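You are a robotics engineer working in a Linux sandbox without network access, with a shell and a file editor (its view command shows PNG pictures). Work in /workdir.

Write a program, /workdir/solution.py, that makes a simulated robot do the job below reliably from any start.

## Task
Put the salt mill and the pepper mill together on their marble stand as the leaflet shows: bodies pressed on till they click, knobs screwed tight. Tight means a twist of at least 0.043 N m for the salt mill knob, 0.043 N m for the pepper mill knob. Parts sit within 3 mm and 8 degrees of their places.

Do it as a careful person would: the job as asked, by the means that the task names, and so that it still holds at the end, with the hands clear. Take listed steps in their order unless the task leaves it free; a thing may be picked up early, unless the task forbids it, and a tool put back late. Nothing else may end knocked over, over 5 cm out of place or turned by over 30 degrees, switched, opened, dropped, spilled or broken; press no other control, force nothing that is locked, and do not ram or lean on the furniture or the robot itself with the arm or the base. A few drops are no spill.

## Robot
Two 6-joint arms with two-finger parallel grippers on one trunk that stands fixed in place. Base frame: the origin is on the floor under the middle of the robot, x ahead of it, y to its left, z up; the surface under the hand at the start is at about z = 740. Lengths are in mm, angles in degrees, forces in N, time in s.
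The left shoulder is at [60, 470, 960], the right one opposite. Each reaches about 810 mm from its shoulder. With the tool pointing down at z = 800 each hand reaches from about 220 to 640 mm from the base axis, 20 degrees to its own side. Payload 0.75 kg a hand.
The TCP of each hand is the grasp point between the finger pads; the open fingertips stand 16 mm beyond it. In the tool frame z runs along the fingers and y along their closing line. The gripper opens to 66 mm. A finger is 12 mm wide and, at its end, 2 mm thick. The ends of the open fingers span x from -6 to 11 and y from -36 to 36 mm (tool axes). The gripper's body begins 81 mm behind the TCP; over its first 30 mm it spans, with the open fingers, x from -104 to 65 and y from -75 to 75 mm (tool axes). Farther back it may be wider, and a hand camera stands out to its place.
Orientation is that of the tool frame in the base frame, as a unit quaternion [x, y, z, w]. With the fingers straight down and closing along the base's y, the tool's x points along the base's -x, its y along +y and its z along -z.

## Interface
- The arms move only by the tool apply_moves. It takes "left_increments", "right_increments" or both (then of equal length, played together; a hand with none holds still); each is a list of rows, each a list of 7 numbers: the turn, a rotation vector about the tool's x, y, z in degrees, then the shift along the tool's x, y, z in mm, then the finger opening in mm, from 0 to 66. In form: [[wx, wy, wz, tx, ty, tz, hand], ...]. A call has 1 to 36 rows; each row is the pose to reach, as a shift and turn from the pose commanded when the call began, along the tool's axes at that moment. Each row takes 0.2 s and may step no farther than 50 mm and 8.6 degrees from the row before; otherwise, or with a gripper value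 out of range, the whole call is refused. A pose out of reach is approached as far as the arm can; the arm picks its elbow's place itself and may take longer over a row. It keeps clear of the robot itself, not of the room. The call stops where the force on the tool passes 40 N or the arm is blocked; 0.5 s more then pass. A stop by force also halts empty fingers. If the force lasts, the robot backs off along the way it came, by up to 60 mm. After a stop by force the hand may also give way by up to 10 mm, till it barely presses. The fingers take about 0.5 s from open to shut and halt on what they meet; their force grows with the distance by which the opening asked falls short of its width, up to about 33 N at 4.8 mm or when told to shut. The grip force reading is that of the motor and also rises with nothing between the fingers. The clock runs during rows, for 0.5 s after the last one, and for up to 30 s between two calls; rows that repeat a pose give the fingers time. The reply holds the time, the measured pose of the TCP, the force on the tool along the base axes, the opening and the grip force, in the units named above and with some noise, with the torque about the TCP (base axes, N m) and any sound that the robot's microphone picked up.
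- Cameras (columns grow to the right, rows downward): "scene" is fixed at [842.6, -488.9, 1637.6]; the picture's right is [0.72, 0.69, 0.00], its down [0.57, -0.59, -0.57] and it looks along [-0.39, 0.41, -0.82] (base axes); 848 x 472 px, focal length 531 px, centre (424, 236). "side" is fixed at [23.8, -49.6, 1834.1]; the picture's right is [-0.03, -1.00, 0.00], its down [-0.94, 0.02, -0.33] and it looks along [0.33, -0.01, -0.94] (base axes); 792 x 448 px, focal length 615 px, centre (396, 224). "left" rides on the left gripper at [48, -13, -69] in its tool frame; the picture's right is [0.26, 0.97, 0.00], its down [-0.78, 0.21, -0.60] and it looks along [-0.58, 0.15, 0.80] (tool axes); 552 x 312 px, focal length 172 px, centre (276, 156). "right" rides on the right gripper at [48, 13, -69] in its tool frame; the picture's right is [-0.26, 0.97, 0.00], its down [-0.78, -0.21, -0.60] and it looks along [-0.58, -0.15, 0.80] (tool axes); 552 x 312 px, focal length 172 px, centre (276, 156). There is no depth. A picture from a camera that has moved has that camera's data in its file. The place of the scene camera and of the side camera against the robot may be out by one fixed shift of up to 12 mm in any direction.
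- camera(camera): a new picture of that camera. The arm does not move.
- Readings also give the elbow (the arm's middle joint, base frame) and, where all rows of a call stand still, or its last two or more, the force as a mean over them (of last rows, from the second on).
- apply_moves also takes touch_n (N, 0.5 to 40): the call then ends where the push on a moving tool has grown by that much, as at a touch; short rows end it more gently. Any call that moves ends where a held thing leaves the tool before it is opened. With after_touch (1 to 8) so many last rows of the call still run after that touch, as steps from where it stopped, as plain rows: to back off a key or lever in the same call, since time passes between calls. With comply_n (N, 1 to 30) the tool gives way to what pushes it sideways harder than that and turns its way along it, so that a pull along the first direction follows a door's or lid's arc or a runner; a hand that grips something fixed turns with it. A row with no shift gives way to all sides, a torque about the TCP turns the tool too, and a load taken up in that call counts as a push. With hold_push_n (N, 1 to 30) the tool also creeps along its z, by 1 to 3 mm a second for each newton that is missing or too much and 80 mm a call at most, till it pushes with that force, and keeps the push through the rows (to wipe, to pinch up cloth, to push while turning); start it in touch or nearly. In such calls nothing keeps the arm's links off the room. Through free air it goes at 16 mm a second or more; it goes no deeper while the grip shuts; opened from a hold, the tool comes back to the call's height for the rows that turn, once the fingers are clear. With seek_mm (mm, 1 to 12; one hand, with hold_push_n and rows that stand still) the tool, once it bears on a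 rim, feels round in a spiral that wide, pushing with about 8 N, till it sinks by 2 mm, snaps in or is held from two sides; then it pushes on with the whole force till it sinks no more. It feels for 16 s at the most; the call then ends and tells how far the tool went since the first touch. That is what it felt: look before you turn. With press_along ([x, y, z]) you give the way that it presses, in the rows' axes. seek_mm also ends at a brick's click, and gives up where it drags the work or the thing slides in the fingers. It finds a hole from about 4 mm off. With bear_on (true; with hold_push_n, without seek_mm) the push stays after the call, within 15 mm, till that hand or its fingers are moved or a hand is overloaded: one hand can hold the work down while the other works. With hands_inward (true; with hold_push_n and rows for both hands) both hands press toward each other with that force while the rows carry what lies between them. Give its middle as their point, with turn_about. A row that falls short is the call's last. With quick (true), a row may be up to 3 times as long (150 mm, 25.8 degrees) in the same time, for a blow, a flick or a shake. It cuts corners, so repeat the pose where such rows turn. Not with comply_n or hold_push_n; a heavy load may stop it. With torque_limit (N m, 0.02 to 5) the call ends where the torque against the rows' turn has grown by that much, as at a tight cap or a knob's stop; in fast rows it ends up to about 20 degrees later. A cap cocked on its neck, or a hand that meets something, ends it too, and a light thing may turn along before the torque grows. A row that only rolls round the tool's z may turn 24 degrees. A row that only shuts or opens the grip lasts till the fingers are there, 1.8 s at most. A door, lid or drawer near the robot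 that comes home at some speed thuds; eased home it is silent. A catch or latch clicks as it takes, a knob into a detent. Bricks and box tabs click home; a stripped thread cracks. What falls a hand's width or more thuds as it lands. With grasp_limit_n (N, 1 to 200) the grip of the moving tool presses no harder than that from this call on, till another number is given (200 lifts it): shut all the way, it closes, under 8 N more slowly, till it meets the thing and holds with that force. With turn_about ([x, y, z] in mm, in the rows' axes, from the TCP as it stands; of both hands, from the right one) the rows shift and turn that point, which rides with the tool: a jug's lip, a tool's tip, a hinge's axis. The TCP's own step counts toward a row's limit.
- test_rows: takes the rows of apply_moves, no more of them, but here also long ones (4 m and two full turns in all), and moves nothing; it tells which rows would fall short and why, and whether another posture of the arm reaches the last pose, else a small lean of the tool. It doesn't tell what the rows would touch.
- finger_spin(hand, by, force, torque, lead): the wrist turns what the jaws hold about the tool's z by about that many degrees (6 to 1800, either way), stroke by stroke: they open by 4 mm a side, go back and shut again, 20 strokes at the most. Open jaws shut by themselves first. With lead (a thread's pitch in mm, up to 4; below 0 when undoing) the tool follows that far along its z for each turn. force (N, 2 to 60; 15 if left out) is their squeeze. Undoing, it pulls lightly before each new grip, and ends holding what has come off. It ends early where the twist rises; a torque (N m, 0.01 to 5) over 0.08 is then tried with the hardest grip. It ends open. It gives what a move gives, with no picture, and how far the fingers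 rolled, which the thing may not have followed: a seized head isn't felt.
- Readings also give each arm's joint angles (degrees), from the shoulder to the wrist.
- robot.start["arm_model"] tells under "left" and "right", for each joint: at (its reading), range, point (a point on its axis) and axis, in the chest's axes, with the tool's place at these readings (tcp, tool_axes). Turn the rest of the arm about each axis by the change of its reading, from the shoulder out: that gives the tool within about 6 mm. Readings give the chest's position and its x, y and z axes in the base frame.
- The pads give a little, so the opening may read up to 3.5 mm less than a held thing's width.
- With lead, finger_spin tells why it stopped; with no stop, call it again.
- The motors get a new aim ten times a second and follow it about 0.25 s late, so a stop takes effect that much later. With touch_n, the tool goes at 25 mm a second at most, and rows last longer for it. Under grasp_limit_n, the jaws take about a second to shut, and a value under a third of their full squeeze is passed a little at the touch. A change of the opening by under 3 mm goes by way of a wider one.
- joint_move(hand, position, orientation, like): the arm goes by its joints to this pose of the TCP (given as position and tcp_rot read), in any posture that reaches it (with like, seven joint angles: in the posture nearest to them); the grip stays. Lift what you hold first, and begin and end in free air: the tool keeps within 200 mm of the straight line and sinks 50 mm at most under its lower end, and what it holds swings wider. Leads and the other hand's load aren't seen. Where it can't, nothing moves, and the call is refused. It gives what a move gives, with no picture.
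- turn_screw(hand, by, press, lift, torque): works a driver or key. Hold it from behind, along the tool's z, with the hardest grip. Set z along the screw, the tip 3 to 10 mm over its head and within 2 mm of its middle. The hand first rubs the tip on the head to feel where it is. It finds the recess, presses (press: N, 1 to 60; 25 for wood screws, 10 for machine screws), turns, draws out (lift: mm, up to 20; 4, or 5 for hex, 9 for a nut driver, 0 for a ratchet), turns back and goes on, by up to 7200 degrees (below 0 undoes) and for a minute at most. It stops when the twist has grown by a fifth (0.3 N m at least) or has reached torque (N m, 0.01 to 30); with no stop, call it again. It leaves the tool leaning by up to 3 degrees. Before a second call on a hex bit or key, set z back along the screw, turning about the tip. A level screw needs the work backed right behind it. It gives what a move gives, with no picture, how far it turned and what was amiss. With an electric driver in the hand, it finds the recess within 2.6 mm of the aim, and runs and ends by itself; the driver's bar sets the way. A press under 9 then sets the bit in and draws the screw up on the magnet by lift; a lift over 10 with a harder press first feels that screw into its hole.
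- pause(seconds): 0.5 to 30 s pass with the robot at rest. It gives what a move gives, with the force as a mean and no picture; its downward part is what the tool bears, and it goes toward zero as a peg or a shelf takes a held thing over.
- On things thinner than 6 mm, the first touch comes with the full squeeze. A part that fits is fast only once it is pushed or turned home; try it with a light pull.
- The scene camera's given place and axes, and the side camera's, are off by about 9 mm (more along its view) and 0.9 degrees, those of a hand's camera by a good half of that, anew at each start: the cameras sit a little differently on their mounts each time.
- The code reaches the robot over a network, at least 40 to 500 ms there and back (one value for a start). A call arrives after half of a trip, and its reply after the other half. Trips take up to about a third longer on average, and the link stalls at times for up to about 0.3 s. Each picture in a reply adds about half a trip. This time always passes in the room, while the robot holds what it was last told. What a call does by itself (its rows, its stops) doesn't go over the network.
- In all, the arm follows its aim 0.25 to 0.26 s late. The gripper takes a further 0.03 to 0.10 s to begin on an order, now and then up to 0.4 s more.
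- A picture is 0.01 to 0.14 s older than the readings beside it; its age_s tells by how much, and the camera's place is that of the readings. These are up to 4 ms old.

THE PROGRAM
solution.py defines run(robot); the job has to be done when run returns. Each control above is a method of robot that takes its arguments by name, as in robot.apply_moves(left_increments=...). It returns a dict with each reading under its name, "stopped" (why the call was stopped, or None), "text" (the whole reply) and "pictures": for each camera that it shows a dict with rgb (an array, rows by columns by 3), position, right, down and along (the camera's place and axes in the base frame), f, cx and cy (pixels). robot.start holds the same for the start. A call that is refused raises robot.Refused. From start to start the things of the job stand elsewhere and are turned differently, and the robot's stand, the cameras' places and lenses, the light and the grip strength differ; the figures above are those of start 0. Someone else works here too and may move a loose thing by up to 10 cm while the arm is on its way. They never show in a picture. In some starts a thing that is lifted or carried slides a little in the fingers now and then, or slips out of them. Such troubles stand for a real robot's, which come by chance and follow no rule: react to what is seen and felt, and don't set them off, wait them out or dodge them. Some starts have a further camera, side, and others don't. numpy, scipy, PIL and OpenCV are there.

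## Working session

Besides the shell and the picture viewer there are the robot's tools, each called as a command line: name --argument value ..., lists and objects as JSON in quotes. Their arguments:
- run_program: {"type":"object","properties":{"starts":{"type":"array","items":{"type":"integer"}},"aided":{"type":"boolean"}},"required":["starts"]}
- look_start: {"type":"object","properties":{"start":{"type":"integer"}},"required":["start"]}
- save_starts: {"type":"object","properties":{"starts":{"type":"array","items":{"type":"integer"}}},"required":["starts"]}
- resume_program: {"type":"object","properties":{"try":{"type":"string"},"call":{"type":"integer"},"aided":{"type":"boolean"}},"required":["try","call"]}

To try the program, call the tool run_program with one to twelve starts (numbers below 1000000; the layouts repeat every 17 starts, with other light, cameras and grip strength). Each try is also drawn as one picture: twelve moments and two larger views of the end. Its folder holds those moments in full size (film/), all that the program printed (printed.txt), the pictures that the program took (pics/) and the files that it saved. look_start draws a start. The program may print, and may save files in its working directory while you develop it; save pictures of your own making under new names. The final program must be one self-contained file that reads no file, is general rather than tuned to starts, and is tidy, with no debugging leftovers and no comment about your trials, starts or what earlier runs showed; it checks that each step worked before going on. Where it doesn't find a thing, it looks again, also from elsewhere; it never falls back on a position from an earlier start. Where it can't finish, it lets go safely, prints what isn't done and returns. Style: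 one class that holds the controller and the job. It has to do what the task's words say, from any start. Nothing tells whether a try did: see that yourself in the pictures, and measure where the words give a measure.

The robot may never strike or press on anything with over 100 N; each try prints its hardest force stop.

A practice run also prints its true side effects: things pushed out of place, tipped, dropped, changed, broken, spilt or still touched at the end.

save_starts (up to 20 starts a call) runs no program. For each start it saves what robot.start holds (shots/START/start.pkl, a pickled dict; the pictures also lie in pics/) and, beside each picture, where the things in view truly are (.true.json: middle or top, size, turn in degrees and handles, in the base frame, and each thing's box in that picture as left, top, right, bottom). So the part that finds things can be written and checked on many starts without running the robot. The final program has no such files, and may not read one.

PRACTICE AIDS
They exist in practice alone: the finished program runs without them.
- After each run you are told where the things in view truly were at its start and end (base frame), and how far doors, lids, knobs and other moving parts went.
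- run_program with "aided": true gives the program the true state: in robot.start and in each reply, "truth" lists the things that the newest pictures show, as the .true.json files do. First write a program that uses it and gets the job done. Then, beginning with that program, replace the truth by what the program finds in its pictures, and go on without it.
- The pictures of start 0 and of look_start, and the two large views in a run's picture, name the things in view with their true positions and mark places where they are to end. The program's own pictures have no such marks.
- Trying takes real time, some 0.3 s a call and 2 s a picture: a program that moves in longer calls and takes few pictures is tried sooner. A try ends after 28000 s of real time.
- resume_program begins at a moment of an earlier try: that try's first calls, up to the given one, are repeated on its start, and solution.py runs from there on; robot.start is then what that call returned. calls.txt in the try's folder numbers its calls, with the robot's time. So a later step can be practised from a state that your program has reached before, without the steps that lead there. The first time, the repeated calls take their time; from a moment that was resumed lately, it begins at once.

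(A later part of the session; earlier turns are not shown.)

```bash
cd /workdir/dev; cat src/g_job.py
```

```text
    # ------------------------------------------------------------ taking stock

    def withdraw(self, arm):
        """Takes a hand out from among the things, by the way that was planned for it."""
        way, arm.way_out = arm.way_out, []
        if way:
            self.relax(arm)
            if not arm.held and arm.opening < arm.span:
                self.grip(arm, arm.span)
            self.glide(arm, *way, pace=12.0, free=False)

    def park(self, *arms):
        for arm in arms:
            self.withdraw(arm)
        for arm in arms:
            if np.abs(arm.joints - self.parked(arm)).max() > 6:
                self.travel(arm, self.parked(arm))

    def survey(self, jitter=0.0, near=None):
        """Pictures of the table, or of what lies near some places, by the free hands and from above everything."""
        self.park(*self.arms)
        self.floor, views = ABOVE_ALL, []
        try:
            for arm, mirror in zip(self.arms, (1, -1)):
                outlooks = OUTLOOKS + jitter * self.random.uniform(-1, 1, OUTLOOKS.shape) * [25, 40, 20, 5]
                for x, y, heading, tilt in outlooks * [1, mirror, mirror, 1]:
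                    joints, awkward = self.joints_for(arm, pose([x, y, ABOVE_ALL + 35], pointing(heading, tilt)), 1)
                    wanted = near is None or norm(near - [x + 40, y]).min() < 260
                    if wanted and np.isfinite(awkward) and not arm.held:
                        self.grip(arm, 66)
                        self.travel(arm, joints)
                        views.append(self.picture(arm))
                self.park(arm)
        finally:
            self.floor = TABLE
        return views

    def close_looks(self, part):
        """Pictures of a part from two sides."""
        point, views = apply(self.frame(part), part.form.middle), []
        for arm in sorted(self.arms, key=lambda arm: norm(SHOULDERS[arm.side] - point)):
            while len(views) < 2 and not arm.held:
                joints = self.plan_view(arm, point, 110, 40, views[0].camera[:3, 3] if views else None)
                if joints is None:
                    break
                self.travel(arm, joints)
                views.append(self.picture(arm))
            self.park(arm)
        return views

    def identify(self, views):
        """Finds the missing things in some pictures; parts that are not plain to see there get a closer look."""
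        doubtful = [part for part in self.find_things(views) if part.merit < 0.33 or lean(self.frame(part)) > 5]
        for part in doubtful:
            views += self.close_looks(part)
        for part in doubtful:
            self.lose(part)
        if doubtful:
            self.find_things(views)

    def search(self):
        """Looks for what is missing: around where it was, then over the whole table from new places."""
        places = [self.frame(thing)[:2, 3] for thing in self.lost if not thing.parent]
        for near in [np.array(places)] * bool(places) + [None, None]:
            views = self.survey(near is None, near) if self.missing() else []
            if views:
                self.identify(views)
        self.given_up = self.missing()

    def take_stock(self):
        views = self.survey()
        if not self.all_of("board"):
            self.calibrate(views)
        self.identify(views)

    def locate(self, kind, mill):
        """A part that is needed now, with the stand and all other things in their known places."""
        needed = [(kind, mill), ("stand", None)]
        if any(name in needed or name not in self.given_up for name in self.missing()):
            self.search()
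        for name in needed:
            if not self.thing(*name):
                raise RuntimeError(f"the {name[0]} is not to be found")
        return self.thing(kind, mill)

    # ------------------------------------------------------------ picking

    def around(self, place, reach):
        """The loose parts near a place."""
        return [thing for thing in self.things if thing.kind in PARTS and not thing.parent
                and norm((self.frame(thing)[:3, 3] - place)[:2]) < reach]

    def confirm(self, arm, part):
        """Looks at a part and at its neighbours; fails if one of them has gone."""
        view, place = self.picture(arm), self.frame(part)[:3, 3]
        for thing in [part] + [other for other in self.around(place, 160) if other is not part]:
            match = self.track(view, thing)
            if match is not None and match < (PRESENT if thing is part else GONE):
                self.lose(thing)
                raise RuntimeError(f"the {thing.kind} is not where it was")

    def reach(self, arm, part, hold, opening, *others):
        """Brings open fingers round a part, in a pose given in the part's axes, looking on the way."""
        arm.span, arm.way_out = opening, [self.frame(arm.tool)]
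        for way in (30, 5):
            self.glide(arm, backed(self.frame(part) @ hold, way), pace=12.0)
            view = self.picture(arm)
            matches = [self.track(view, thing) for thing in (part, *others)]
            if matches[0] is not None and matches[0] < GONE and not part.fitted:
                self.lose(part)
                raise RuntimeError(f"the {part.kind} is not where it was")
        self.settle(arm, self.frame(part) @ hold)

    def settle(self, arm, goal):
        """Brings the fingertips to a near pose."""
        for _ in range(4):
            tool = self.frame(arm.tool)
            if norm((goal - tool)[:3, 3]) > 0.7 or norm(turn_of(goal[:3, :3] @ tool[:3, :3].T)) > 1.5:
                self.nudge(arm, tool, goal, (0.4, 0.5, 1, 1))

    def pinch(self, arm, kind, force):
        """Shuts the fingers; fails unless they meet something as wide as that part."""
        self.grip(arm, 0, force)
        if abs(arm.width - PARTS[kind].width) > 4:
            raise RuntimeError(f"the fingers have missed the {kind}")

    def loosen(self, part, slack):
        """A held part may have slid or swivelled between the pads by about this much."""
        self.doubt(part, slack * np.array([1, 0.2, 1, 0.5, 1.5, 0.5]), invert(part.local) @ PINCH)

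    def pick(self, part, plan):
        """Takes a part up."""
        arm, frame, height = plan.arm, self.frame(part), PARTS[part.kind].hold
        self.grip(arm, plan.opening)
        self.travel(arm, plan.joints)
        on_edge = self.ground(frame[None, :3, 3])[1][0] < part.form.radius + 3
        self.doubt(part, [1.5] * 3 + [1 + 9 * on_edge] * 2 + [0], pose(part.form.middle))
        self.confirm(arm, part)
        frame = self.frame(part)
        lift, bend = self.lift_for(frame), np.sign(arm.joints[4:5])
        if self.rate_picks(arm, frame[None] @ plan.hold, bend, plan.opening, lift)[1][0] > plan.pick_cost + 6:
            raise RuntimeError(f"the {part.kind} has to be taken another way")
        self.reach(arm, part, plan.hold, plan.opening)
        self.pinch(arm, part.kind, 8 if part.form.coiled else 25)
        self.attach(part, arm.tool)
        arm.held, part.fitted = part, False
        axis, pinched = part.local[:3, 2], apply(part.local, UP * height)
        axes = turn(np.cross(axis, unit(axis * [1, 0, 1])) / RAD) @ part.local[:3, :3]
        part.local = pose(pinched * [1, 0, 1] - height * axes[:, 2], axes)
        arm.way_out = [shifted(self.frame(arm.tool), UP * way) for way in (8, lift)]
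        self.withdraw(arm)
        self.loosen(part, 2.0)
        self.track(self.picture(arm), part)

    # ------------------------------------------------------------ putting

    def plan_put(self, arm, goal, rise):
        """The postures by which a hand can lower what it holds onto a goal, and then leave it."""
        puts = self.plan_puts(arm, arm.held, invert(arm.held.local)[None], goal, rise)
        if not np.isfinite(puts.cost.min()):
            raise RuntimeError(f"the {arm.held.kind} cannot be put down as it is held")
        return puts.joints[puts.cost.argmin()]

    def let_go(self, arm, parent=None):
        """Opens the fingers and leaves the part that they held."""
        part, arm.held = arm.held, None
        self.attach(part, parent)
        arm.span, arm.way_out = opening_for(part.kind), retreat_from(self.frame(arm.tool))
        self.withdraw(arm)

    def set_down(self, arm, goal):
        """Puts what a hand holds in a resting pose on a free spot."""
        part = arm.held
        self.travel(arm, self.plan_put(arm, goal, HOVER)[0])
        self.loosen(part, 1.5)
        self.track(self.picture(arm), part)
        frame = self.frame(part)
        goal = pose(goal[:3, 3], turn(np.cross(frame[:3, 2], goal[:3, 2]) / RAD) @ frame[:3, :3])
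        arm.way_out = [self.frame(arm.tool)]
        self.glide(arm, shifted(goal, 6 * UP) @ invert(part.local), pace=10.0)
        for height in (2, -2.5):
            self.nudge(arm, self.frame(part), shifted(goal, height * UP), (1, 0.5, 1, 3), free=False)
        self.let_go(arm)
        self.doubt(part, [1.5] * 3 + [2, 2, 0])
        self.confirm(arm, part)

    def relay(self, part, goal, rise):
        """Moves a part to a free spot from which it can be taken to a goal."""
        plan, stop = self.plan_relay(part, goal, rise)
        self.pick(part, plan)
        self.set_down(plan.arm, stop)
        self.park(*self.arms)

    def on_axis(self, mill, guide, height):
        """The point of a mill's axis at a height above the stand, going by the stand or by one of the parts."""
        if guide == "stand":
            return apply(self.frame(self.thing(guide)), SEATS[mill] + UP * height)
        if not self.thing(guide, mill):
            raise RuntimeError(f"the {guide} is not in its place")
        return apply(self.frame(self.thing(guide, mill)), UP * (height - PARTS[guide].rest))

    def destination(self, part):
        """Where the fingers let a part go, and how far above that its way down begins."""
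        spec = PARTS[part.kind]
        return pose(self.on_axis(part.mill, "stand", spec.release)), spec.gates[0][0] + HOVER - spec.release

    def offset(self, part, guide):
        """How far a part's bottom is beside its mill's axis, and how high above the stand."""
        bottom = self.frame(part)[:3, 3]
        height = bottom[2] - self.on_axis(part.mill, guide, 0)[2]
        return (bottom - self.on_axis(part.mill, guide, height))[:2], height

    def watch(self, arms, part, slack=0.3):
        """Looks at a part and at what stands of its mill; gives each thing's best match."""
        if any(arm.held is part for arm in self.arms):
            self.loosen(part, slack)
        things = [self.thing("stand")] + [thing for thing in self.things if thing.mill == part.mill and thing.fitted]
        things += [] if part.fitted else [part]
        matches = {}
        for arm in arms:
            view = self.picture(arm)
            for thing in things:
                match = self.track(view, thing)
                if match is not None:
                    matches[thing.kind] = max(match, matches.get(thing.kind, 0))
        return matches

    def steer(self, arm, part, guide, height, aside=(0, 0), free=True):
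        """Takes a held part, upright, to a near height on its mill's axis."""
        frame = self.frame(part)
        goal = pose(self.on_axis(part.mill, guide, height) + [*aside, 0], upright(frame) @ frame[:3, :3])
        self.nudge(arm, frame, goal, (0.3, 0.8, 0.7, 3), free)

    def descend(self, arm, part, guide, bottom, step, aside=(0, 0), free=False):
        """Lowers a held part along its mill's axis, unless it is held up; gives the height that it has got to."""
        now = self.offset(part, guide)[1]
        for height in np.linspace(now, bottom, int(abs(now - bottom) / step) + 2)[1:]:
            self.steer(arm, part, guide, height, aside, free)
            now = self.offset(part, guide)[1]
            if now > height + 4 + 0.3 * step:
                break
        return now

    def align(self, arms, part, guide, height, slack, aside):
        """Corrects a held part's place above a gate until the pictures show it upright and within the slack."""
        for _ in range(4):
            self.steer(arms[0], part, guide, height, aside)
            self.watch(arms, part)
            beside, now = self.offset(part, guide)
            if norm(beside - aside) < slack and abs(now - height) < 3 and lean(self.frame(part)) < 0.5 + slack:
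                return

    def thread(self, arms, part, gate, guide, slack):
        """Gets a held part through a gate: lines it up, pushes lightly and, if it sits on the rim, tries beside."""
        arm, release = arms[0], PARTS[part.kind].release
        for aside in slack * np.r_[np.zeros((3, 2)), headings_at(0.9, 5), headings_at(1.8, 7)]:
            self.align(arms, part, guide, gate + 4, slack, aside)
            if self.descend(arm, part, guide, max(gate - 8, release - 3), 4.5, aside) < gate - 5:
                return
            self.watch(arms, part, 0.8)
            if self.offset(part, guide)[1] < max(gate - 3, release + 2.2):
                return
            self.steer(arm, part, guide, gate + 5, aside, free=False)
        raise RuntimeError(f"the {part.kind} does not go on")

    def lower(self, arms, part, guide, bottom):
        """Lowers a part that is on the shaft; where it catches, it is lined up anew."""
        for _ in range(4):
            height = self.descend(arms[0], part, guide, bottom - 1, 12)
            if height < bottom + 4.5:
                return
            self.thread(arms, part, height, guide, 1.2)
        raise RuntimeError(f"the {part.kind} does not go down")

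    def twist_home(self, arms, top):
        """Turns a held top to and fro, pushing lightly, until its square hole drops over the shaft."""
        arm, rest = arms[0], PARTS["top"].rest
        self.lower(arms, top, "shaft", rest + 18)
        self.descend(arm, top, "shaft", rest + 6, 4)
        tool, angles = self.frame(arm.tool), np.arange(-90, 91, 7.5)
        pivot = pose(self.frame(top)[:3, 3])
        tools = pivot @ pose(axes=about(2, angles)) @ invert(pivot) @ tool
        paths, bends = np.stack([tools, shifted(tools, -14 * UP)], 1), np.full(len(angles), np.sign(arm.joints[4]))
        cost = self.rate(arm, paths, bends, opening_for("top"), ignore=[top])[1]
        blocked = np.r_[-97.5, angles[(cost > cost[12] + 8) & (angles != 0)], 97.5]
        near, far = sorted([blocked[blocked < 0].max() + 7.5, blocked[blocked > 0].min() - 7.5], key=abs)
        near *= abs(far) < 90
        for start, end in ((0, near), (near, far)):
            for angle in np.linspace(start, end, round(abs(end - start) / 7.5) + 1)[1:]:
                height = self.offset(top, "shaft")[1]
                if height < rest + 10:
                    return
                turned = about(2, angle) @ tool[:3, :3] @ top.local[:3, :3]
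                goal = pose(self.on_axis(top.mill, "shaft", height - 4), turned)
                self.command(arm, self.aims_for(arm, [self.joints_for(arm, goal @ invert(top.local))[0]]))

    def clicked(self):
        return self.sounds[-1:] == ["snap"]

    def press(self, arm, part):
        """Pushes a held part down, harder and harder, until the body under it clicks."""
        tool = self.frame(arm.tool)
        for depth in (4, 7, 10, 14, 18, 23):
            if not self.clicked():
                self.glide(arm, shifted(tool, -depth * UP), free=False)
        if not self.clicked():
            raise RuntimeError(f"the {part.mill} body does not click")

    def post_watcher(self, arm, part, height, path):
        """Sends the other hand to look at a mill from the side; gives the arms whose cameras see it."""
        watcher, point = self.other(arm), self.on_axis(part.mill, "stand", height)
        joints = self.plan_view(watcher, point, 110, 60, self.frame(arm.camera)[:3, 3], path)
        if joints is None:
            return [arm]
        self.grip(watcher, 66)
        self.travel(watcher, joints)
        return [arm, watcher]

    def insert(self, arm, part):
        """Puts a held part on its mill."""
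        spec, stand = PARTS[part.kind], self.thing("stand")
        path = self.plan_put(arm, *self.destination(part))
        self.travel(arm, path[0])
        arms = self.post_watcher(arm, part, spec.watch, path)
        matches = self.watch(arms, part, 1.5)
        if max(matches.get(kind, 0) for kind in ("stand", "foot", "shaft")) < GONE:
            self.lose(stand)
            raise RuntimeError("the stand is not where it was")
        gate, guide, slack = spec.gates[0]
        self.steer(arm, part, guide, gate + 18)
        self.watch(arms, part, 0.8)
        arm.way_out = [self.frame(arm.tool)]
        self.descend(arm, part, guide, gate + 9, 15, free=True)
        self.thread(arms, part, gate, guide, slack)
        if part.kind == "body":
            self.sounds = ["pop"]
        for gate, guide, slack in spec.gates[1:]:
            self.lower(arms, part, guide if gate < 20 else "shaft", gate + 8)
            self.thread(arms, part, gate, guide, slack)
        if part.kind == "top":
            self.twist_home(arms, part)
        if self.offset(part, guide)[1] > spec.release + 2.2:
            self.lower(arms, part, guide, spec.release)
        if self.sounds[-1:] == ["pop"] and part.kind != "knob":
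            self.press(arm, part)
        self.let_go(arm, stand)
        self.inspect(arms, part)

    def inspect(self, arms, part):
        """Checks by the pictures that a part has come to rest in its place, and takes that in."""
        spec, stand = PARTS[part.kind], self.thing("stand")
        seat = SEATS[part.mill] + UP * spec.rest
        place = (part.local[:3, 3] + seat) / 2 if spec.release < spec.rest + 5 else seat
        self.reset(part, stand, pose([*place[:2], seat[2]], upright(part.local) @ part.local[:3, :3]), [1, 1, 1.2, 2, 2, 0])
        part.fitted = False
        matches = [self.watch(arms, part).get(part.kind) for _ in range(2)]
        if part.kind not in ("ring", "spring") and max([GONE] * (None in matches) + list(filter(None, matches))) < GONE:
            self.lose(part)
            raise RuntimeError(f"the {part.kind} has not stayed on the mill")
        off = part.local[:3, 3] - seat
        if norm(off[:2]) > 2.5 + 0.02 * spec.rest or abs(off[2]) > 3 or lean(part.local) > 4 + 4 * (spec.rest > 5):
            if np.isfinite(self.pick_cost(part, self.frame(part))):
                self.attach(part, None)
                raise RuntimeError(f"the {part.kind} does not sit right")
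        part.fitted = True
        if part.kind in ("top", "knob"):
            shaft = self.thing("shaft", part.mill)
            self.take_in(part, shaft, part.form.height * (part.kind == "top"), UP * 150, [0.4, 0.4, 99])
        else:
            self.take_in(part, stand, 0, seat, [0.8, 0.8, 0.5])
        if part.kind not in ("shaft", "knob"):
            self.take_in(part, stand, 100, seat + UP * 100, [1.2, 1.2, 99])

    def fell_into_place(self, kind, mill):
        """Whether a part that was lost above its mill has slid down the shaft to where it belongs."""
        part = next((part for part in self.lost if (part.kind, part.mill) == (kind, mill) and not part.parent), None)
        if not part or not self.thing("stand") or norm(self.offset(part, "stand")[0]) > 8:
            return False
        stand = self.thing("stand")
        self.new_thing(kind, pose(self.on_axis(mill, "stand", PARTS[kind].rest)), [1, 1, 1, 2, 2, 0], mill)
        matches = []
        for view in self.revisit(self.close_looks(part)):
            self.track(view, stand)
            matches.append(self.track(view, part) or 0)
        if max(matches, default=0) < PRESENT:
            self.lose(part)
            return False
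        self.attach(part, stand)
        part.fitted = kind != "body" or self.clicked()
        return part.fitted

    def fit(self, kind, mill):
        """One of the leaflet's steps, for one mill."""
        if self.fell_into_place(kind, mill):
            return
        for relays_left in (2, 1, 0):
            part = self.locate(kind, mill)
            goal, rise = self.destination(part)
            plan = self.plan_transfer(part, self.frame(part), goal, rise)
            if plan.cost < AWKWARD or np.isfinite(plan.cost) and not relays_left:
                break
            self.relay(part, goal, rise)
        else:
            raise RuntimeError(f"the {kind} cannot be gripped")
        self.pick(part, plan)
        self.insert(plan.arm, part)

    def hemmed_in(self):
        """The parts that no hand could get at when their turn comes, with the mills built so far."""
        parts = [self.thing(kind, mill) for kind in PARTS for mill in SEATS]
        parts = [(part, part.local) for part in parts if part and not part.parent]
        found = []
        for part, frame in parts:
            near = min(norm((frame[:3, 3] - self.on_axis(mill, "stand", 0))[:2]) for mill in SEATS) < 190
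            if near and part.kind not in ("foot", "shaft") and self.pick_cost(part, frame) > 9:
                found.append(part)
            part.local = pose(self.on_axis(part.mill, "stand", PARTS[part.kind].rest))
        for part, frame in parts:
            part.local = frame
        return found

    def make_room(self, kind, mill):
        part = self.locate(kind, mill)
        self.relay(part, *self.destination(part))

    # ------------------------------------------------------------ screwing

    def tighten(self, mill):
        """Screws a knob down in strokes against the mill's top, until it has stopped sinking and resists."""
        top, knob = self.thing("top", mill), self.thing("knob", mill)
        plan = self.plan_screwing(top)
        still, moving = plan.hands
        for hand in plan.hands:
            self.grip(hand.arm, SCREWING[hand.kind].opening)
            self.travel(hand.arm, hand.joints)
            self.watch([hand.arm], knob)
            self.reach(hand.arm, top, hand.hold, SCREWING[hand.kind].opening, knob)
            if hand is still:
                self.pinch(hand.arm, hand.kind, SCREWING[hand.kind].force)
                self.relax(hand.arm)
        arm, spec, sweep = moving.arm, SCREWING[moving.kind], STROKE_STEP * (len(plan.stroke) - 1) / 360
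        turns, seated = 0, 0
        while seated < 1.5:
            if turns > 14:
                raise RuntimeError(f"the {mill} knob does not go down")
            tools = self.frame(top) @ plan.stroke
            self.settle(arm, tools[0])
            self.pinch(arm, moving.kind, spec.force)
            arm.way_out = [backed(self.frame(arm.tool), 70)]
            self.glide(arm, *shifted(tools[1:], -UP * (moving.kind == "knob")), free=False)
            self.twists = arm.moment[2], still.arm.moment[2]
            self.grip(arm, spec.opening)
            self.glide(arm, *tools[-2::-1])
            self.doubt(knob, [0.1, 0.1, 0.5, 0.2, 0.2, 0])
            self.watch(self.arms, knob)
            gap = apply(invert(self.frame(top)), self.frame(knob)[:3, 3])[2] - top.form.height
            self.gap = gap
            turns += sweep
            seated += sweep * (turns > 6 and gap < 1.2)
        self.withdraw(arm)
        if self.sounds[-1:] == ["pop"]:
            self.press(still.arm, top)

    # ------------------------------------------------------------ the job

    def tidy_up(self):
        """Gets the hands empty and out of the way."""
        self.park(*self.arms)
        for arm in self.arms:
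            for goal in self.resting_places(arm.held) if arm.held else ():
                try:
                    self.set_down(arm, goal)
                except RuntimeError as trouble:
                    print(f"Setting down: {trouble}.")
                self.park(arm)
                if not arm.held:
                    break

    def persist(self, name, step, *arguments, attempts=6):
        """Does a step, beginning it anew whenever it fails; tells whether it was done."""
        for _ in range(attempts):
            try:
                self.tidy_up()
                step(*arguments)
                return True
            except (RuntimeError, self.robot.Refused) as trouble:
                print(f"{name}: {trouble}.")
        return False

    def run(self):
        steps = [(f"{mill} {kind}", self.fit, kind, mill) for kind in PARTS for mill in SEATS]
        for mill, place in zip(SEATS, (len(steps) - 1, len(steps) + 1)):
            steps.insert(place, (f"{mill} knob's tightening", self.tighten, mill))
        undone, stuck = [], set()
        if not self.persist("Looking round", self.take_stock, attempts=3):
            stuck = set(SEATS)
        elif self.thing("stand"):
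            for part in self.hemmed_in():
                self.persist("Making room", self.make_room, part.kind, part.mill, attempts=3)
        for step in steps:
            if step[-1] in stuck or not self.persist(*step):
                stuck.add(step[-1])
                undone.append(step[0])
        self.persist("Clearing the hands", self.tidy_up, attempts=3)
        print("Not done: " + ", ".join(undone) + "." if undone else "Both mills are together, their knobs tight.")


def run(robot):
    MillJob(robot).run()
```

```bash
cd /workdir/dev; cat src/a_geom.py src/c_core.py src/d_move.py
```

```text
"""Assembles a salt mill and a pepper mill on their marble stand.

Lengths are in mm, angles in degrees, poses are 4 x 4 matrices in the base frame.

The hand cameras find the parts by their outlines. One Kalman filter holds the errors of the arms,
of the cameras and of every thing, so that each picture calibrates the robot and places the parts.
"""
import functools
import itertools
import math
import re
from types import SimpleNamespace as Record

import cv2
import numpy as np
from scipy.optimize import LinearConstraint, milp
from scipy.spatial import cKDTree
from scipy.spatial.transform import Rotation

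RAD = np.pi / 180
UP = np.array([0.0, 0.0, 1.0])


# ---------------------------------------------------------------- poses

def turn(vector):
    """Rotation matrix of a rotation vector."""
    return Rotation.from_rotvec(np.asarray(vector, float) * RAD).as_matrix()


def turn_of(matrix):
    """Rotation vector of a rotation matrix."""
    return Rotation.from_matrix(matrix).as_rotvec() / RAD


def about(axis, angle):
    """Rotation matrices about the coordinate axis 0, 1 or 2."""
    angle = np.asarray(angle, float) * RAD
    i, j = (axis + 1) % 3, (axis + 2) % 3
    out = np.zeros(angle.shape + (3, 3))
    out[..., axis, axis] = 1
    out[..., i, i] = out[..., j, j] = np.cos(angle)
    out[..., j, i] = np.sin(angle)
    out[..., i, j] = -out[..., j, i]
    return out


def pose(place=(0, 0, 0), axes=np.eye(3)):
    place = np.asarray(place, float)
    out = np.zeros(np.broadcast_shapes(place.shape[:-1], axes.shape[:-2]) + (4, 4))
    out[..., :3, :3], out[..., :3, 3], out[..., 3, 3] = axes, place, 1
    return out


def invert(frame):
    axes = np.swapaxes(frame[..., :3, :3], -1, -2)
    return pose(-(axes @ frame[..., :3, 3:])[..., 0], axes)


def apply(frame, points):
    """Points given in a frame (or in each of several), in the parent's coordinates."""
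    points = np.asarray(points)
    if points.ndim == 1:
        return frame[..., :3, :3] @ points + frame[..., :3, 3]
    return points @ np.swapaxes(frame[..., :3, :3], -1, -2) + frame[..., None, :3, 3]


def shifted(frame, shift):
    """A pose moved along the base axes."""
    return pose(shift) @ frame


def twist(step):
    """The pose of a small step: three shifts and three turns."""
    return pose(step[..., :3], turn(step[..., 3:]))


def twist_of(frame):
    return np.r_[frame[:3, 3], turn_of(frame[:3, :3])]


def carry_over(frame):
    """Matrix that takes a small step of a parent to the step that a frame fixed in it makes."""
    back = frame[:3, :3].T
    out = np.zeros((6, 6))
    out[:3, :3] = out[3:, 3:] = back
    out[:3, 3:] = back @ np.cross(np.eye(3), frame[:3, 3]).T * RAD
    return out


def norm(vectors):
    return np.sqrt((np.asarray(vectors) ** 2).sum(-1))


def unit(vectors):
    return vectors / (norm(vectors)[..., None] + 1e-12)


def lean(frame):
    """Angle between the z of a pose and the vertical."""
    return np.arccos(np.clip(frame[..., 2, 2], -1, 1)) / RAD


def upright(frame):
    """The smallest rotation that stands the z of a pose upright."""
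    return turn(unit(np.cross(frame[:3, 2] + [1e-9, 0, 0], UP)) * lean(frame))


def pointing(heading, tilt):
    """Tool axes with the fingers down, raised by the tilt towards the heading."""
    return about(2, heading) @ about(1, 180 - np.asarray(tilt, float))


def grid(*axes):
    """All combinations of some values, as one flat array for each."""
    return [a.ravel() for a in np.meshgrid(*axes, indexing="ij")]


# ---------------------------------------------------------------- arms

SHOULDERS = {"left": np.array([60.0, 470.0, 960.0]), "right": np.array([60.0, -470.0, 960.0])}
UPPER_ARM, FOREARM, HAND = 305.94, 300.0, 199.6
# Joints: waist, shoulder, elbow, forearm roll, wrist pitch, hand roll.
JOINT_LOW = np.array([-175, -92.7, -9.3, -175, -105, -175])
JOINT_HIGH = np.array([175, 81.3, 166.7, 175, 126, 175])
JOINT_ZERO = np.array([0, 11.31, -11.31, 0, 0, 0])
JOINT_SIGN = {"left": np.array([-1, 1, 1, -1, 1, -1]), "right": np.ones(6)}


def chain(side, joints):
    """Tool pose, the places of elbow and wrist, and the joints' axes."""
    waist, shoulder, elbow, roll, pitch, spin = np.moveaxis(joints, -1, 0)
    base = about(2, waist)
    fore = base @ about(1, shoulder + elbow - 90) @ about(0, roll)
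    axes = fore @ about(1, pitch) @ about(0, spin) @ about(1, 90)
    middle = SHOULDERS[side] + UPPER_ARM * (base @ about(1, shoulder))[..., 2]
    wrist = middle + FOREARM * fore[..., 0]
    hinges = [base[..., 2], base[..., 1], base[..., 1], fore[..., 0], fore[..., 1], axes[..., 2]]
    return Record(tool=pose(wrist + HAND * axes[..., 2], axes), elbow=middle, wrist=wrist,
                  hinges=np.stack(hinges, -2))


def jacobian(side, joints, point):
    """How a point on the tool shifts and the tool turns, in base axes, for a degree of each joint."""
    arm = chain(side, joints)
    pivots = np.array([SHOULDERS[side]] * 2 + [arm.elbow] + [arm.wrist] * 3)
    return np.vstack([np.cross(arm.hinges, point - pivots).T * RAD, arm.hinges.T])


def solve(side, tool, bend):
    """Joint angles for tool poses, with the wrist bent down (1) or up (-1), and the arm's stretch."""
    axes = tool[..., :3, :3]
    wrist = tool[..., :3, 3] - HAND * axes[..., 2] - SHOULDERS[side]
    out, height, stretch = norm(wrist[..., :2]), wrist[..., 2], norm(wrist)
    waist = np.arctan2(wrist[..., 1], wrist[..., 0]) / RAD
    cosine = (UPPER_ARM ** 2 + stretch ** 2 - FOREARM ** 2) / (2 * UPPER_ARM * stretch)
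    shoulder = np.arctan2(out, height) - np.arccos(np.clip(cosine, -1, 1))
    slope = np.arctan2(UPPER_ARM * np.cos(shoulder) - height, out - UPPER_ARM * np.sin(shoulder))
    m = about(1, -slope / RAD) @ about(2, -waist) @ axes @ about(1, -90)
    angles = [waist * RAD, shoulder, slope - shoulder + np.pi / 2,
              np.arctan2(bend * m[..., 1, 0], -bend * m[..., 2, 0]),
              bend * np.arccos(np.clip(m[..., 0, 0], -1, 1)),
              np.arctan2(bend * m[..., 0, 1], bend * m[..., 0, 2])]
    return np.stack(angles, -1) / RAD, stretch


def joint_lag(side, joints):
    """Reading less command of each joint, when it has risen and when it has fallen."""
    arm = chain(side, joints)
    out = about(2, joints[0])[:, 0]
    upper, fore, hand = np.sin(joints[1] * RAD), arm.hinges[3] @ out, arm.hinges[5] @ out
    shoulder, elbow = 0.35 * upper + 0.35 * fore + 0.1 * hand, 0.8 * fore + 0.2 * hand
    pitch, roll = 0.3 * np.cross(arm.hinges[5], -UP) @ arm.hinges[4:2:-1].T
    return np.array([[-0.1, 0.7 * shoulder - 0.14, 0.2 * elbow - 0.08, roll - 0.12, pitch - 0.07, -0.1],
                     [0.1, 3.4 * shoulder - 0.2, 0.8 * elbow, roll + 0.12, pitch + 0.07, 0.1]])


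def strain(joints, stretch):
    """How awkward a posture is; infinite if the arm cannot work in it."""
    room, pitch = np.minimum(joints - JOINT_LOW, JOINT_HIGH - joints).min(-1), joints[..., 4]
    cost = (np.maximum(stretch - 540, 0) / 40) ** 3 + (np.maximum(35 - np.abs(pitch), 0) / 12) ** 2
    cost += (np.maximum(18 - room, 0) / 10) ** 2 + 0.7 * (pitch < 0) + (joints[..., 3] / 110) ** 2
    return np.where((room > 3) & (stretch < 601) & (np.abs(pitch) > 12), cost, np.inf)


IS_SHOULDER = np.arange(6) == 1
LANDING_SPREAD = np.array([0.06, 0.11, 0.25, 0.25, 0.25, 0.25])
LAG_SPREAD = np.array([0.04, 0.25, 0.2, 0.1, 0.15, 0.1])
PLAY_LIMIT = np.array([0.4, 1.2, 0.8, 0.6, 0.6, 0.6])
JOINT_SPREAD = np.array([1.3, 0.7, 0.8, 2.3, 1.6, 2.3])
FLEX_SPREAD = np.array([0.9, 0.9, 0.9, 0.2, 0.2, 0.2])
READING_SPREAD = np.array([0.15, 0.15, 0.15, 0.05, 0.05, 0.05])
FLEX_RANGE = np.array([60, 40, 40, 90, 90, 120])
MOUNT_SPREAD = np.array([3.2, 3.2, 7.5, 0.45, 0.45, 0.45])


def camera_pose(picture):
    axes = np.array([picture["right"], picture["down"], picture["along"]]).T
    return pose(picture["position"], Rotation.from_matrix(axes).as_matrix())


class MillJob:
    """Controller and job."""

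    def __init__(self, robot):
        self.robot = robot
        self.nodes, self.things, self.lost, self.given_up, self.sounds = [], [], [], [], []
        self.floor = ABOVE_ALL
        self.cov = np.zeros((0, 0))
        self.random = np.random.default_rng(0)
        self.arms = [self.new_arm(side, robot.start) for side in SHOULDERS]
        self.read(robot.start)

    # ------------------------------------------------------------ the filter

    def new_node(self, kind, parent, local, spread, **more):
        """Adds a frame whose place in its parent is known as well as the spread says."""
        size = len(self.cov)
        self.cov = np.pad(self.cov, (0, 6))
        self.cov[size:, size:] = np.diag(np.square(spread))
        node = Record(kind=kind, parent=parent, local=local, at=slice(size, size + 6), **more)
        self.nodes.append(node)
        return node

    def new_arm(self, side, reply):
        arm = self.new_node("arm", None, None, JOINT_SPREAD, side=side, offsets=np.zeros(6), held=None,
                            play=np.zeros((2, 6)), lag_doubt=np.zeros((2, 6)), way=np.zeros(6), way_out=[],
                            span=66, opening=66.0)
        read = self.read_pose(side, reply)
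        arm.joints = solve(side, read, np.sign(reply[side + "_joint angles"][5]))[0]
        arm.aim = arm.joints.copy()
        arm.tool = self.new_node("tool", arm, np.eye(4), FLEX_SPREAD)
        arm.camera = self.new_node("camera", arm.tool, invert(read) @ camera_pose(reply["pictures"][side]), MOUNT_SPREAD)
        return arm

    def frame(self, node):
        """The best guess of a node's true pose."""
        return np.eye(4) if node is None else self.frame(node.parent) @ node.local

    def slope(self, node):
        """How a node's pose, in its own axes, depends on the filter's state."""
        out = np.zeros((6, len(self.cov)))
        if node is None:
            return out
        if node.kind == "arm":
            tool = self.frame(node)
            rates = jacobian(node.side, node.joints + node.offsets, tool[:3, 3])
            out[:, node.at] = np.kron(np.eye(2), tool[:3, :3].T) @ rates
            return out
        out = carry_over(node.local) @ self.slope(node.parent)
        out[:, node.at] += np.eye(6)
        return out

    def relation(self, node, other):
        """A node's pose as seen from another, and how it depends on the state."""
        local = invert(self.frame(other)) @ self.frame(node)
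        return local, self.slope(node) - carry_over(local) @ self.slope(other)

    def absorb(self, slope, information, pull):
        """Takes in a measurement, given in information form."""
        spread = self.cov @ slope.T
        gain = spread @ np.linalg.inv(np.eye(len(slope)) + information @ slope @ spread)
        step = gain @ pull
        self.cov -= gain @ information @ spread.T
        self.cov = (self.cov + self.cov.T) / 2
        for node in self.nodes:
            if node.kind == "arm":
                node.offsets = node.offsets + step[node.at]
                node.local = chain(node.side, node.joints + node.offsets).tool
            else:
                node.local = node.local @ twist(step[node.at])

    def attach(self, node, parent):
        """From now on the node moves with another parent."""
        node.local, slope = self.relation(node, parent)
        node.parent = parent
        self.cov[node.at] = slope @ self.cov
        self.cov[:, node.at] = self.cov @ slope.T

    def reset(self, node, parent, local, spread):
        """Forgets what was known of a node and puts it somewhere."""
        node.parent, node.local = parent, local
        self.cov[node.at] = self.cov[:, node.at] = 0
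        self.doubt(node, spread)

    def doubt(self, node, spread, pivot=np.eye(4)):
        """A node may have moved by this much, along and about the axes of a pivot given in its own frame."""
        spans = carry_over(invert(pivot)) * spread
        self.cov[node.at, node.at] += spans @ spans.T

    def take_in(self, node, other, point, place, spread):
        """Takes in that a point on a node's axis lies at a place in another's frame, as nearly as the spread says."""
        local, slope = self.relation(node, other)
        rows = local[:3, :3] @ carry_over(pose(UP * point))[:3] @ slope
        information = np.diag(1 / np.square(spread))
        self.absorb(rows, information, information @ (place - apply(local, UP * point)))

    # ------------------------------------------------------------ readings

    @staticmethod
    def read_pose(side, reply):
        return pose(reply[side + "_position"], Rotation.from_quat(reply[side + "_tcp_rot"]).as_matrix())

    def read(self, reply):
        for arm in self.arms:
            side = arm.side
            bend = np.copysign(1, reply[side + "_joint angles"][5])
            self.read_joints(arm, solve(side, self.read_pose(side, reply), bend)[0])
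            arm.width = reply[side + "_grip_width"]
            arm.force = np.array(reply[side + "_wrist_force"])
            arm.moment = np.array(reply[side + "_moment"])
        return reply

    def read_joints(self, arm, joints):
        """Takes a new reading; what the arm's flex was known to be fades as the posture changes."""
        keep = np.exp(-norm((joints - arm.joints) / FLEX_RANGE))
        arm.joints, arm.local = joints, chain(arm.side, joints + arm.offsets).tool
        arm.tool.local = twist(keep * twist_of(arm.tool.local))
        self.cov[arm.tool.at] *= keep
        self.cov[:, arm.tool.at] *= keep
        self.doubt(arm.tool, FLEX_SPREAD * np.sqrt(1 - keep ** 2))


    # ------------------------------------------------------------ moving

    def joints_for(self, arm, tools, bend=None):
        """The joint readings at which the tool truly has these poses, and how awkward each posture is."""
        bend = np.sign(arm.joints[4] + arm.offsets[4]) if bend is None else bend
        joints, stretch = solve(arm.side, tools @ invert(arm.tool.local), bend)
        return joints - arm.offsets, strain(joints - arm.offsets, stretch)

    def aims_for(self, arm, path):
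        """The commands that make the joints follow a path, in spite of their sag and friction."""
        aims, aim, last = [], arm.aim, arm.joints
        for joints in path:
            rising, falling = joint_lag(arm.side, joints) + arm.play
            moves = np.abs(joints - last) > 0.01
            aim = np.where(moves, joints - np.where(joints > last, rising, falling), aim)
            arm.way = np.where(moves, np.sign(joints - last), arm.way)
            last = np.where(moves, joints, last)
            aims.append(aim)
        return aims

    def learn_lag(self, arm, before, asked):
        """Corrects the joints' expected lag after a free move; the shoulder's only for the way that it was sent."""
        ways = arm.way * np.array([[1], [-1]]) > 0
        error = (ways * (arm.joints - arm.aim - joint_lag(arm.side, arm.joints) - arm.play)).sum(0)
        counts = ~IS_SHOULDER | ways & (np.abs(asked - before) > 0.04)
        arm.lag_doubt += (LAG_SPREAD ** 2 - arm.lag_doubt) * min(0.04 + norm(asked - before) / 60, 1)
        doubt = np.maximum(arm.lag_doubt, 0.3 * (error ** 2 - 3 * LANDING_SPREAD ** 2))
        gain = counts * doubt / (doubt + LANDING_SPREAD ** 2)
        arm.play = np.clip(arm.play + gain * error, -PLAY_LIMIT, PLAY_LIMIT)
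        arm.lag_doubt *= 1 - gain

    def call(self, arm, name, **arguments):
        """Moves an arm and notes what is heard; fails if the arm is stopped or loses what it holds."""
        reply = self.read(getattr(self.robot, name)(**arguments))
        self.sounds += re.findall("snap|pop", str(reply.get("heard")))
        if reply["stopped"]:
            arm.aim = arm.joints.copy()
        for hand in self.arms:
            if hand.held and hand.width < 0.8 * PARTS[hand.held.kind].width - 1.5:
                part, hand.held = hand.held, None
                self.lose(part)
                raise RuntimeError(f"the {part.kind} slipped out of the fingers")
        if reply["stopped"]:
            raise RuntimeError(reply["stopped"])

    def command(self, arm, aims, pace=20.0, **options):
        """Sends joint commands as rows that step no farther than the pace."""
        steps, last = [], arm.aim
        for aim in aims:
            ends = chain(arm.side, np.array([last, aim])).tool
            way = twist_of(invert(ends[0]) @ ends[1])
            count = int(max(norm(way[:3]) / pace, norm(way[3:]) / 7.5, np.abs(aim - last).max() / 12)) + 1
            steps += [last + (aim - last) * (i + 1) / count for i in range(count)]
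            last = aim
        for first in range(0, len(steps), 36):
            some = np.array(steps[first:first + 36])
            ways = invert(chain(arm.side, arm.aim).tool) @ chain(arm.side, some).tool
            rows = np.c_[turn_of(ways[:, :3, :3]), ways[:, :3, 3], np.full(len(some), arm.opening)]
            arm.aim = some[-1]
            self.call(arm, "apply_moves", **{arm.side + "_increments": rows.tolist()}, **options)

    def glide(self, arm, *goals, pace=20.0, free=True):
        """Takes the tool through some poses in straight lines."""
        frames, last = [], self.frame(arm.tool)
        for goal in goals:
            way, angle = goal[:3, 3] - last[:3, 3], turn_of(goal[:3, :3] @ last[:3, :3].T)
            count = int(max(norm(way) / (0.9 * pace), norm(angle) / 6)) + 1
            shares = np.arange(1, count + 1)[:, None] / count
            frames += list(pose(last[:3, 3] + shares * way, turn(shares * angle) @ last[:3, :3]))
            last = goal
        path = np.r_[[arm.joints], self.joints_for(arm, np.array(frames))[0]]
        if np.abs(np.diff(path, axis=0)).max() > 45:
            raise RuntimeError("the wrist cannot follow a straight line here")
        self.command(arm, self.aims_for(arm, path[1:]), pace)
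        if free:
            self.learn_lag(arm, path[max(len(path) - 4, 0)], path[-1])

    def nudge(self, arm, frame, goal, scales, free=True):
        """Brings a frame that rides with the tool to a near goal. The shoulder turns back only if it has to.

        The scales are the errors that count alike: sideways, in height, in lean and in spin.
        """
        weights = 1 / np.repeat(scales, [2, 1, 2, 1])
        wanted = weights * np.r_[goal[:3, 3] - frame[:3, 3], turn_of(goal[:3, :3] @ frame[:3, :3].T)]
        rates = weights[:, None] * jacobian(arm.side, arm.joints + arm.offsets, frame[:3, 3])
        full, spared = (np.linalg.solve(used.T @ used + 0.03 * np.eye(6), wanted @ used)
                        for used in (rates, rates * ~IS_SHOULDER))
        step = spared if full[1] * arm.way[1] < 0 and norm(rates @ (full - spared)) < 1.2 else full
        before = arm.joints
        self.command(arm, self.aims_for(arm, [before + step]), 8.0)
        if free:
            self.learn_lag(arm, before, before + step)

    def swing(self, arm, joints, splits=2):
        """Goes through free air to another posture, each joint turning evenly."""
        before, rest = arm.joints, arm.aim
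        arm.aim = self.aims_for(arm, [joints])[0]
        tool = chain(arm.side, arm.aim).tool
        like = np.insert((arm.aim - JOINT_ZERO) * JOINT_SIGN[arm.side], 2, 0.0)
        try:
            self.call(arm, "joint_move", hand=arm.side, position=tool[:3, 3].tolist(), like=like.tolist(),
                      orientation=Rotation.from_matrix(tool[:3, :3]).as_quat().tolist())
            self.learn_lag(arm, before, joints)
        except self.robot.Refused as refusal:
            arm.aim = rest
            if not splits:
                raise RuntimeError(str(refusal)) from None
            halfway = before + np.outer([0.5, 0.35, 0.65], joints - before)
            self.swing(arm, halfway[np.minimum(np.abs(halfway[:, 4]), 15).argmax()], splits - 1)
            self.swing(arm, joints, splits - 1)

    def relax(self, arm):
        """Takes the push off an arm without moving it."""
        arm.way = np.zeros(6)
        self.command(arm, [arm.joints - (joint_lag(arm.side, arm.joints) + arm.play).mean(0)])

    def grip(self, arm, opening, force=None):
        """Sets the fingers, with the arm at rest."""
        if opening != arm.opening:
            arm.opening = float(opening)
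            self.command(arm, [arm.aim], **({"grasp_limit_n": force} if force else {}))
```

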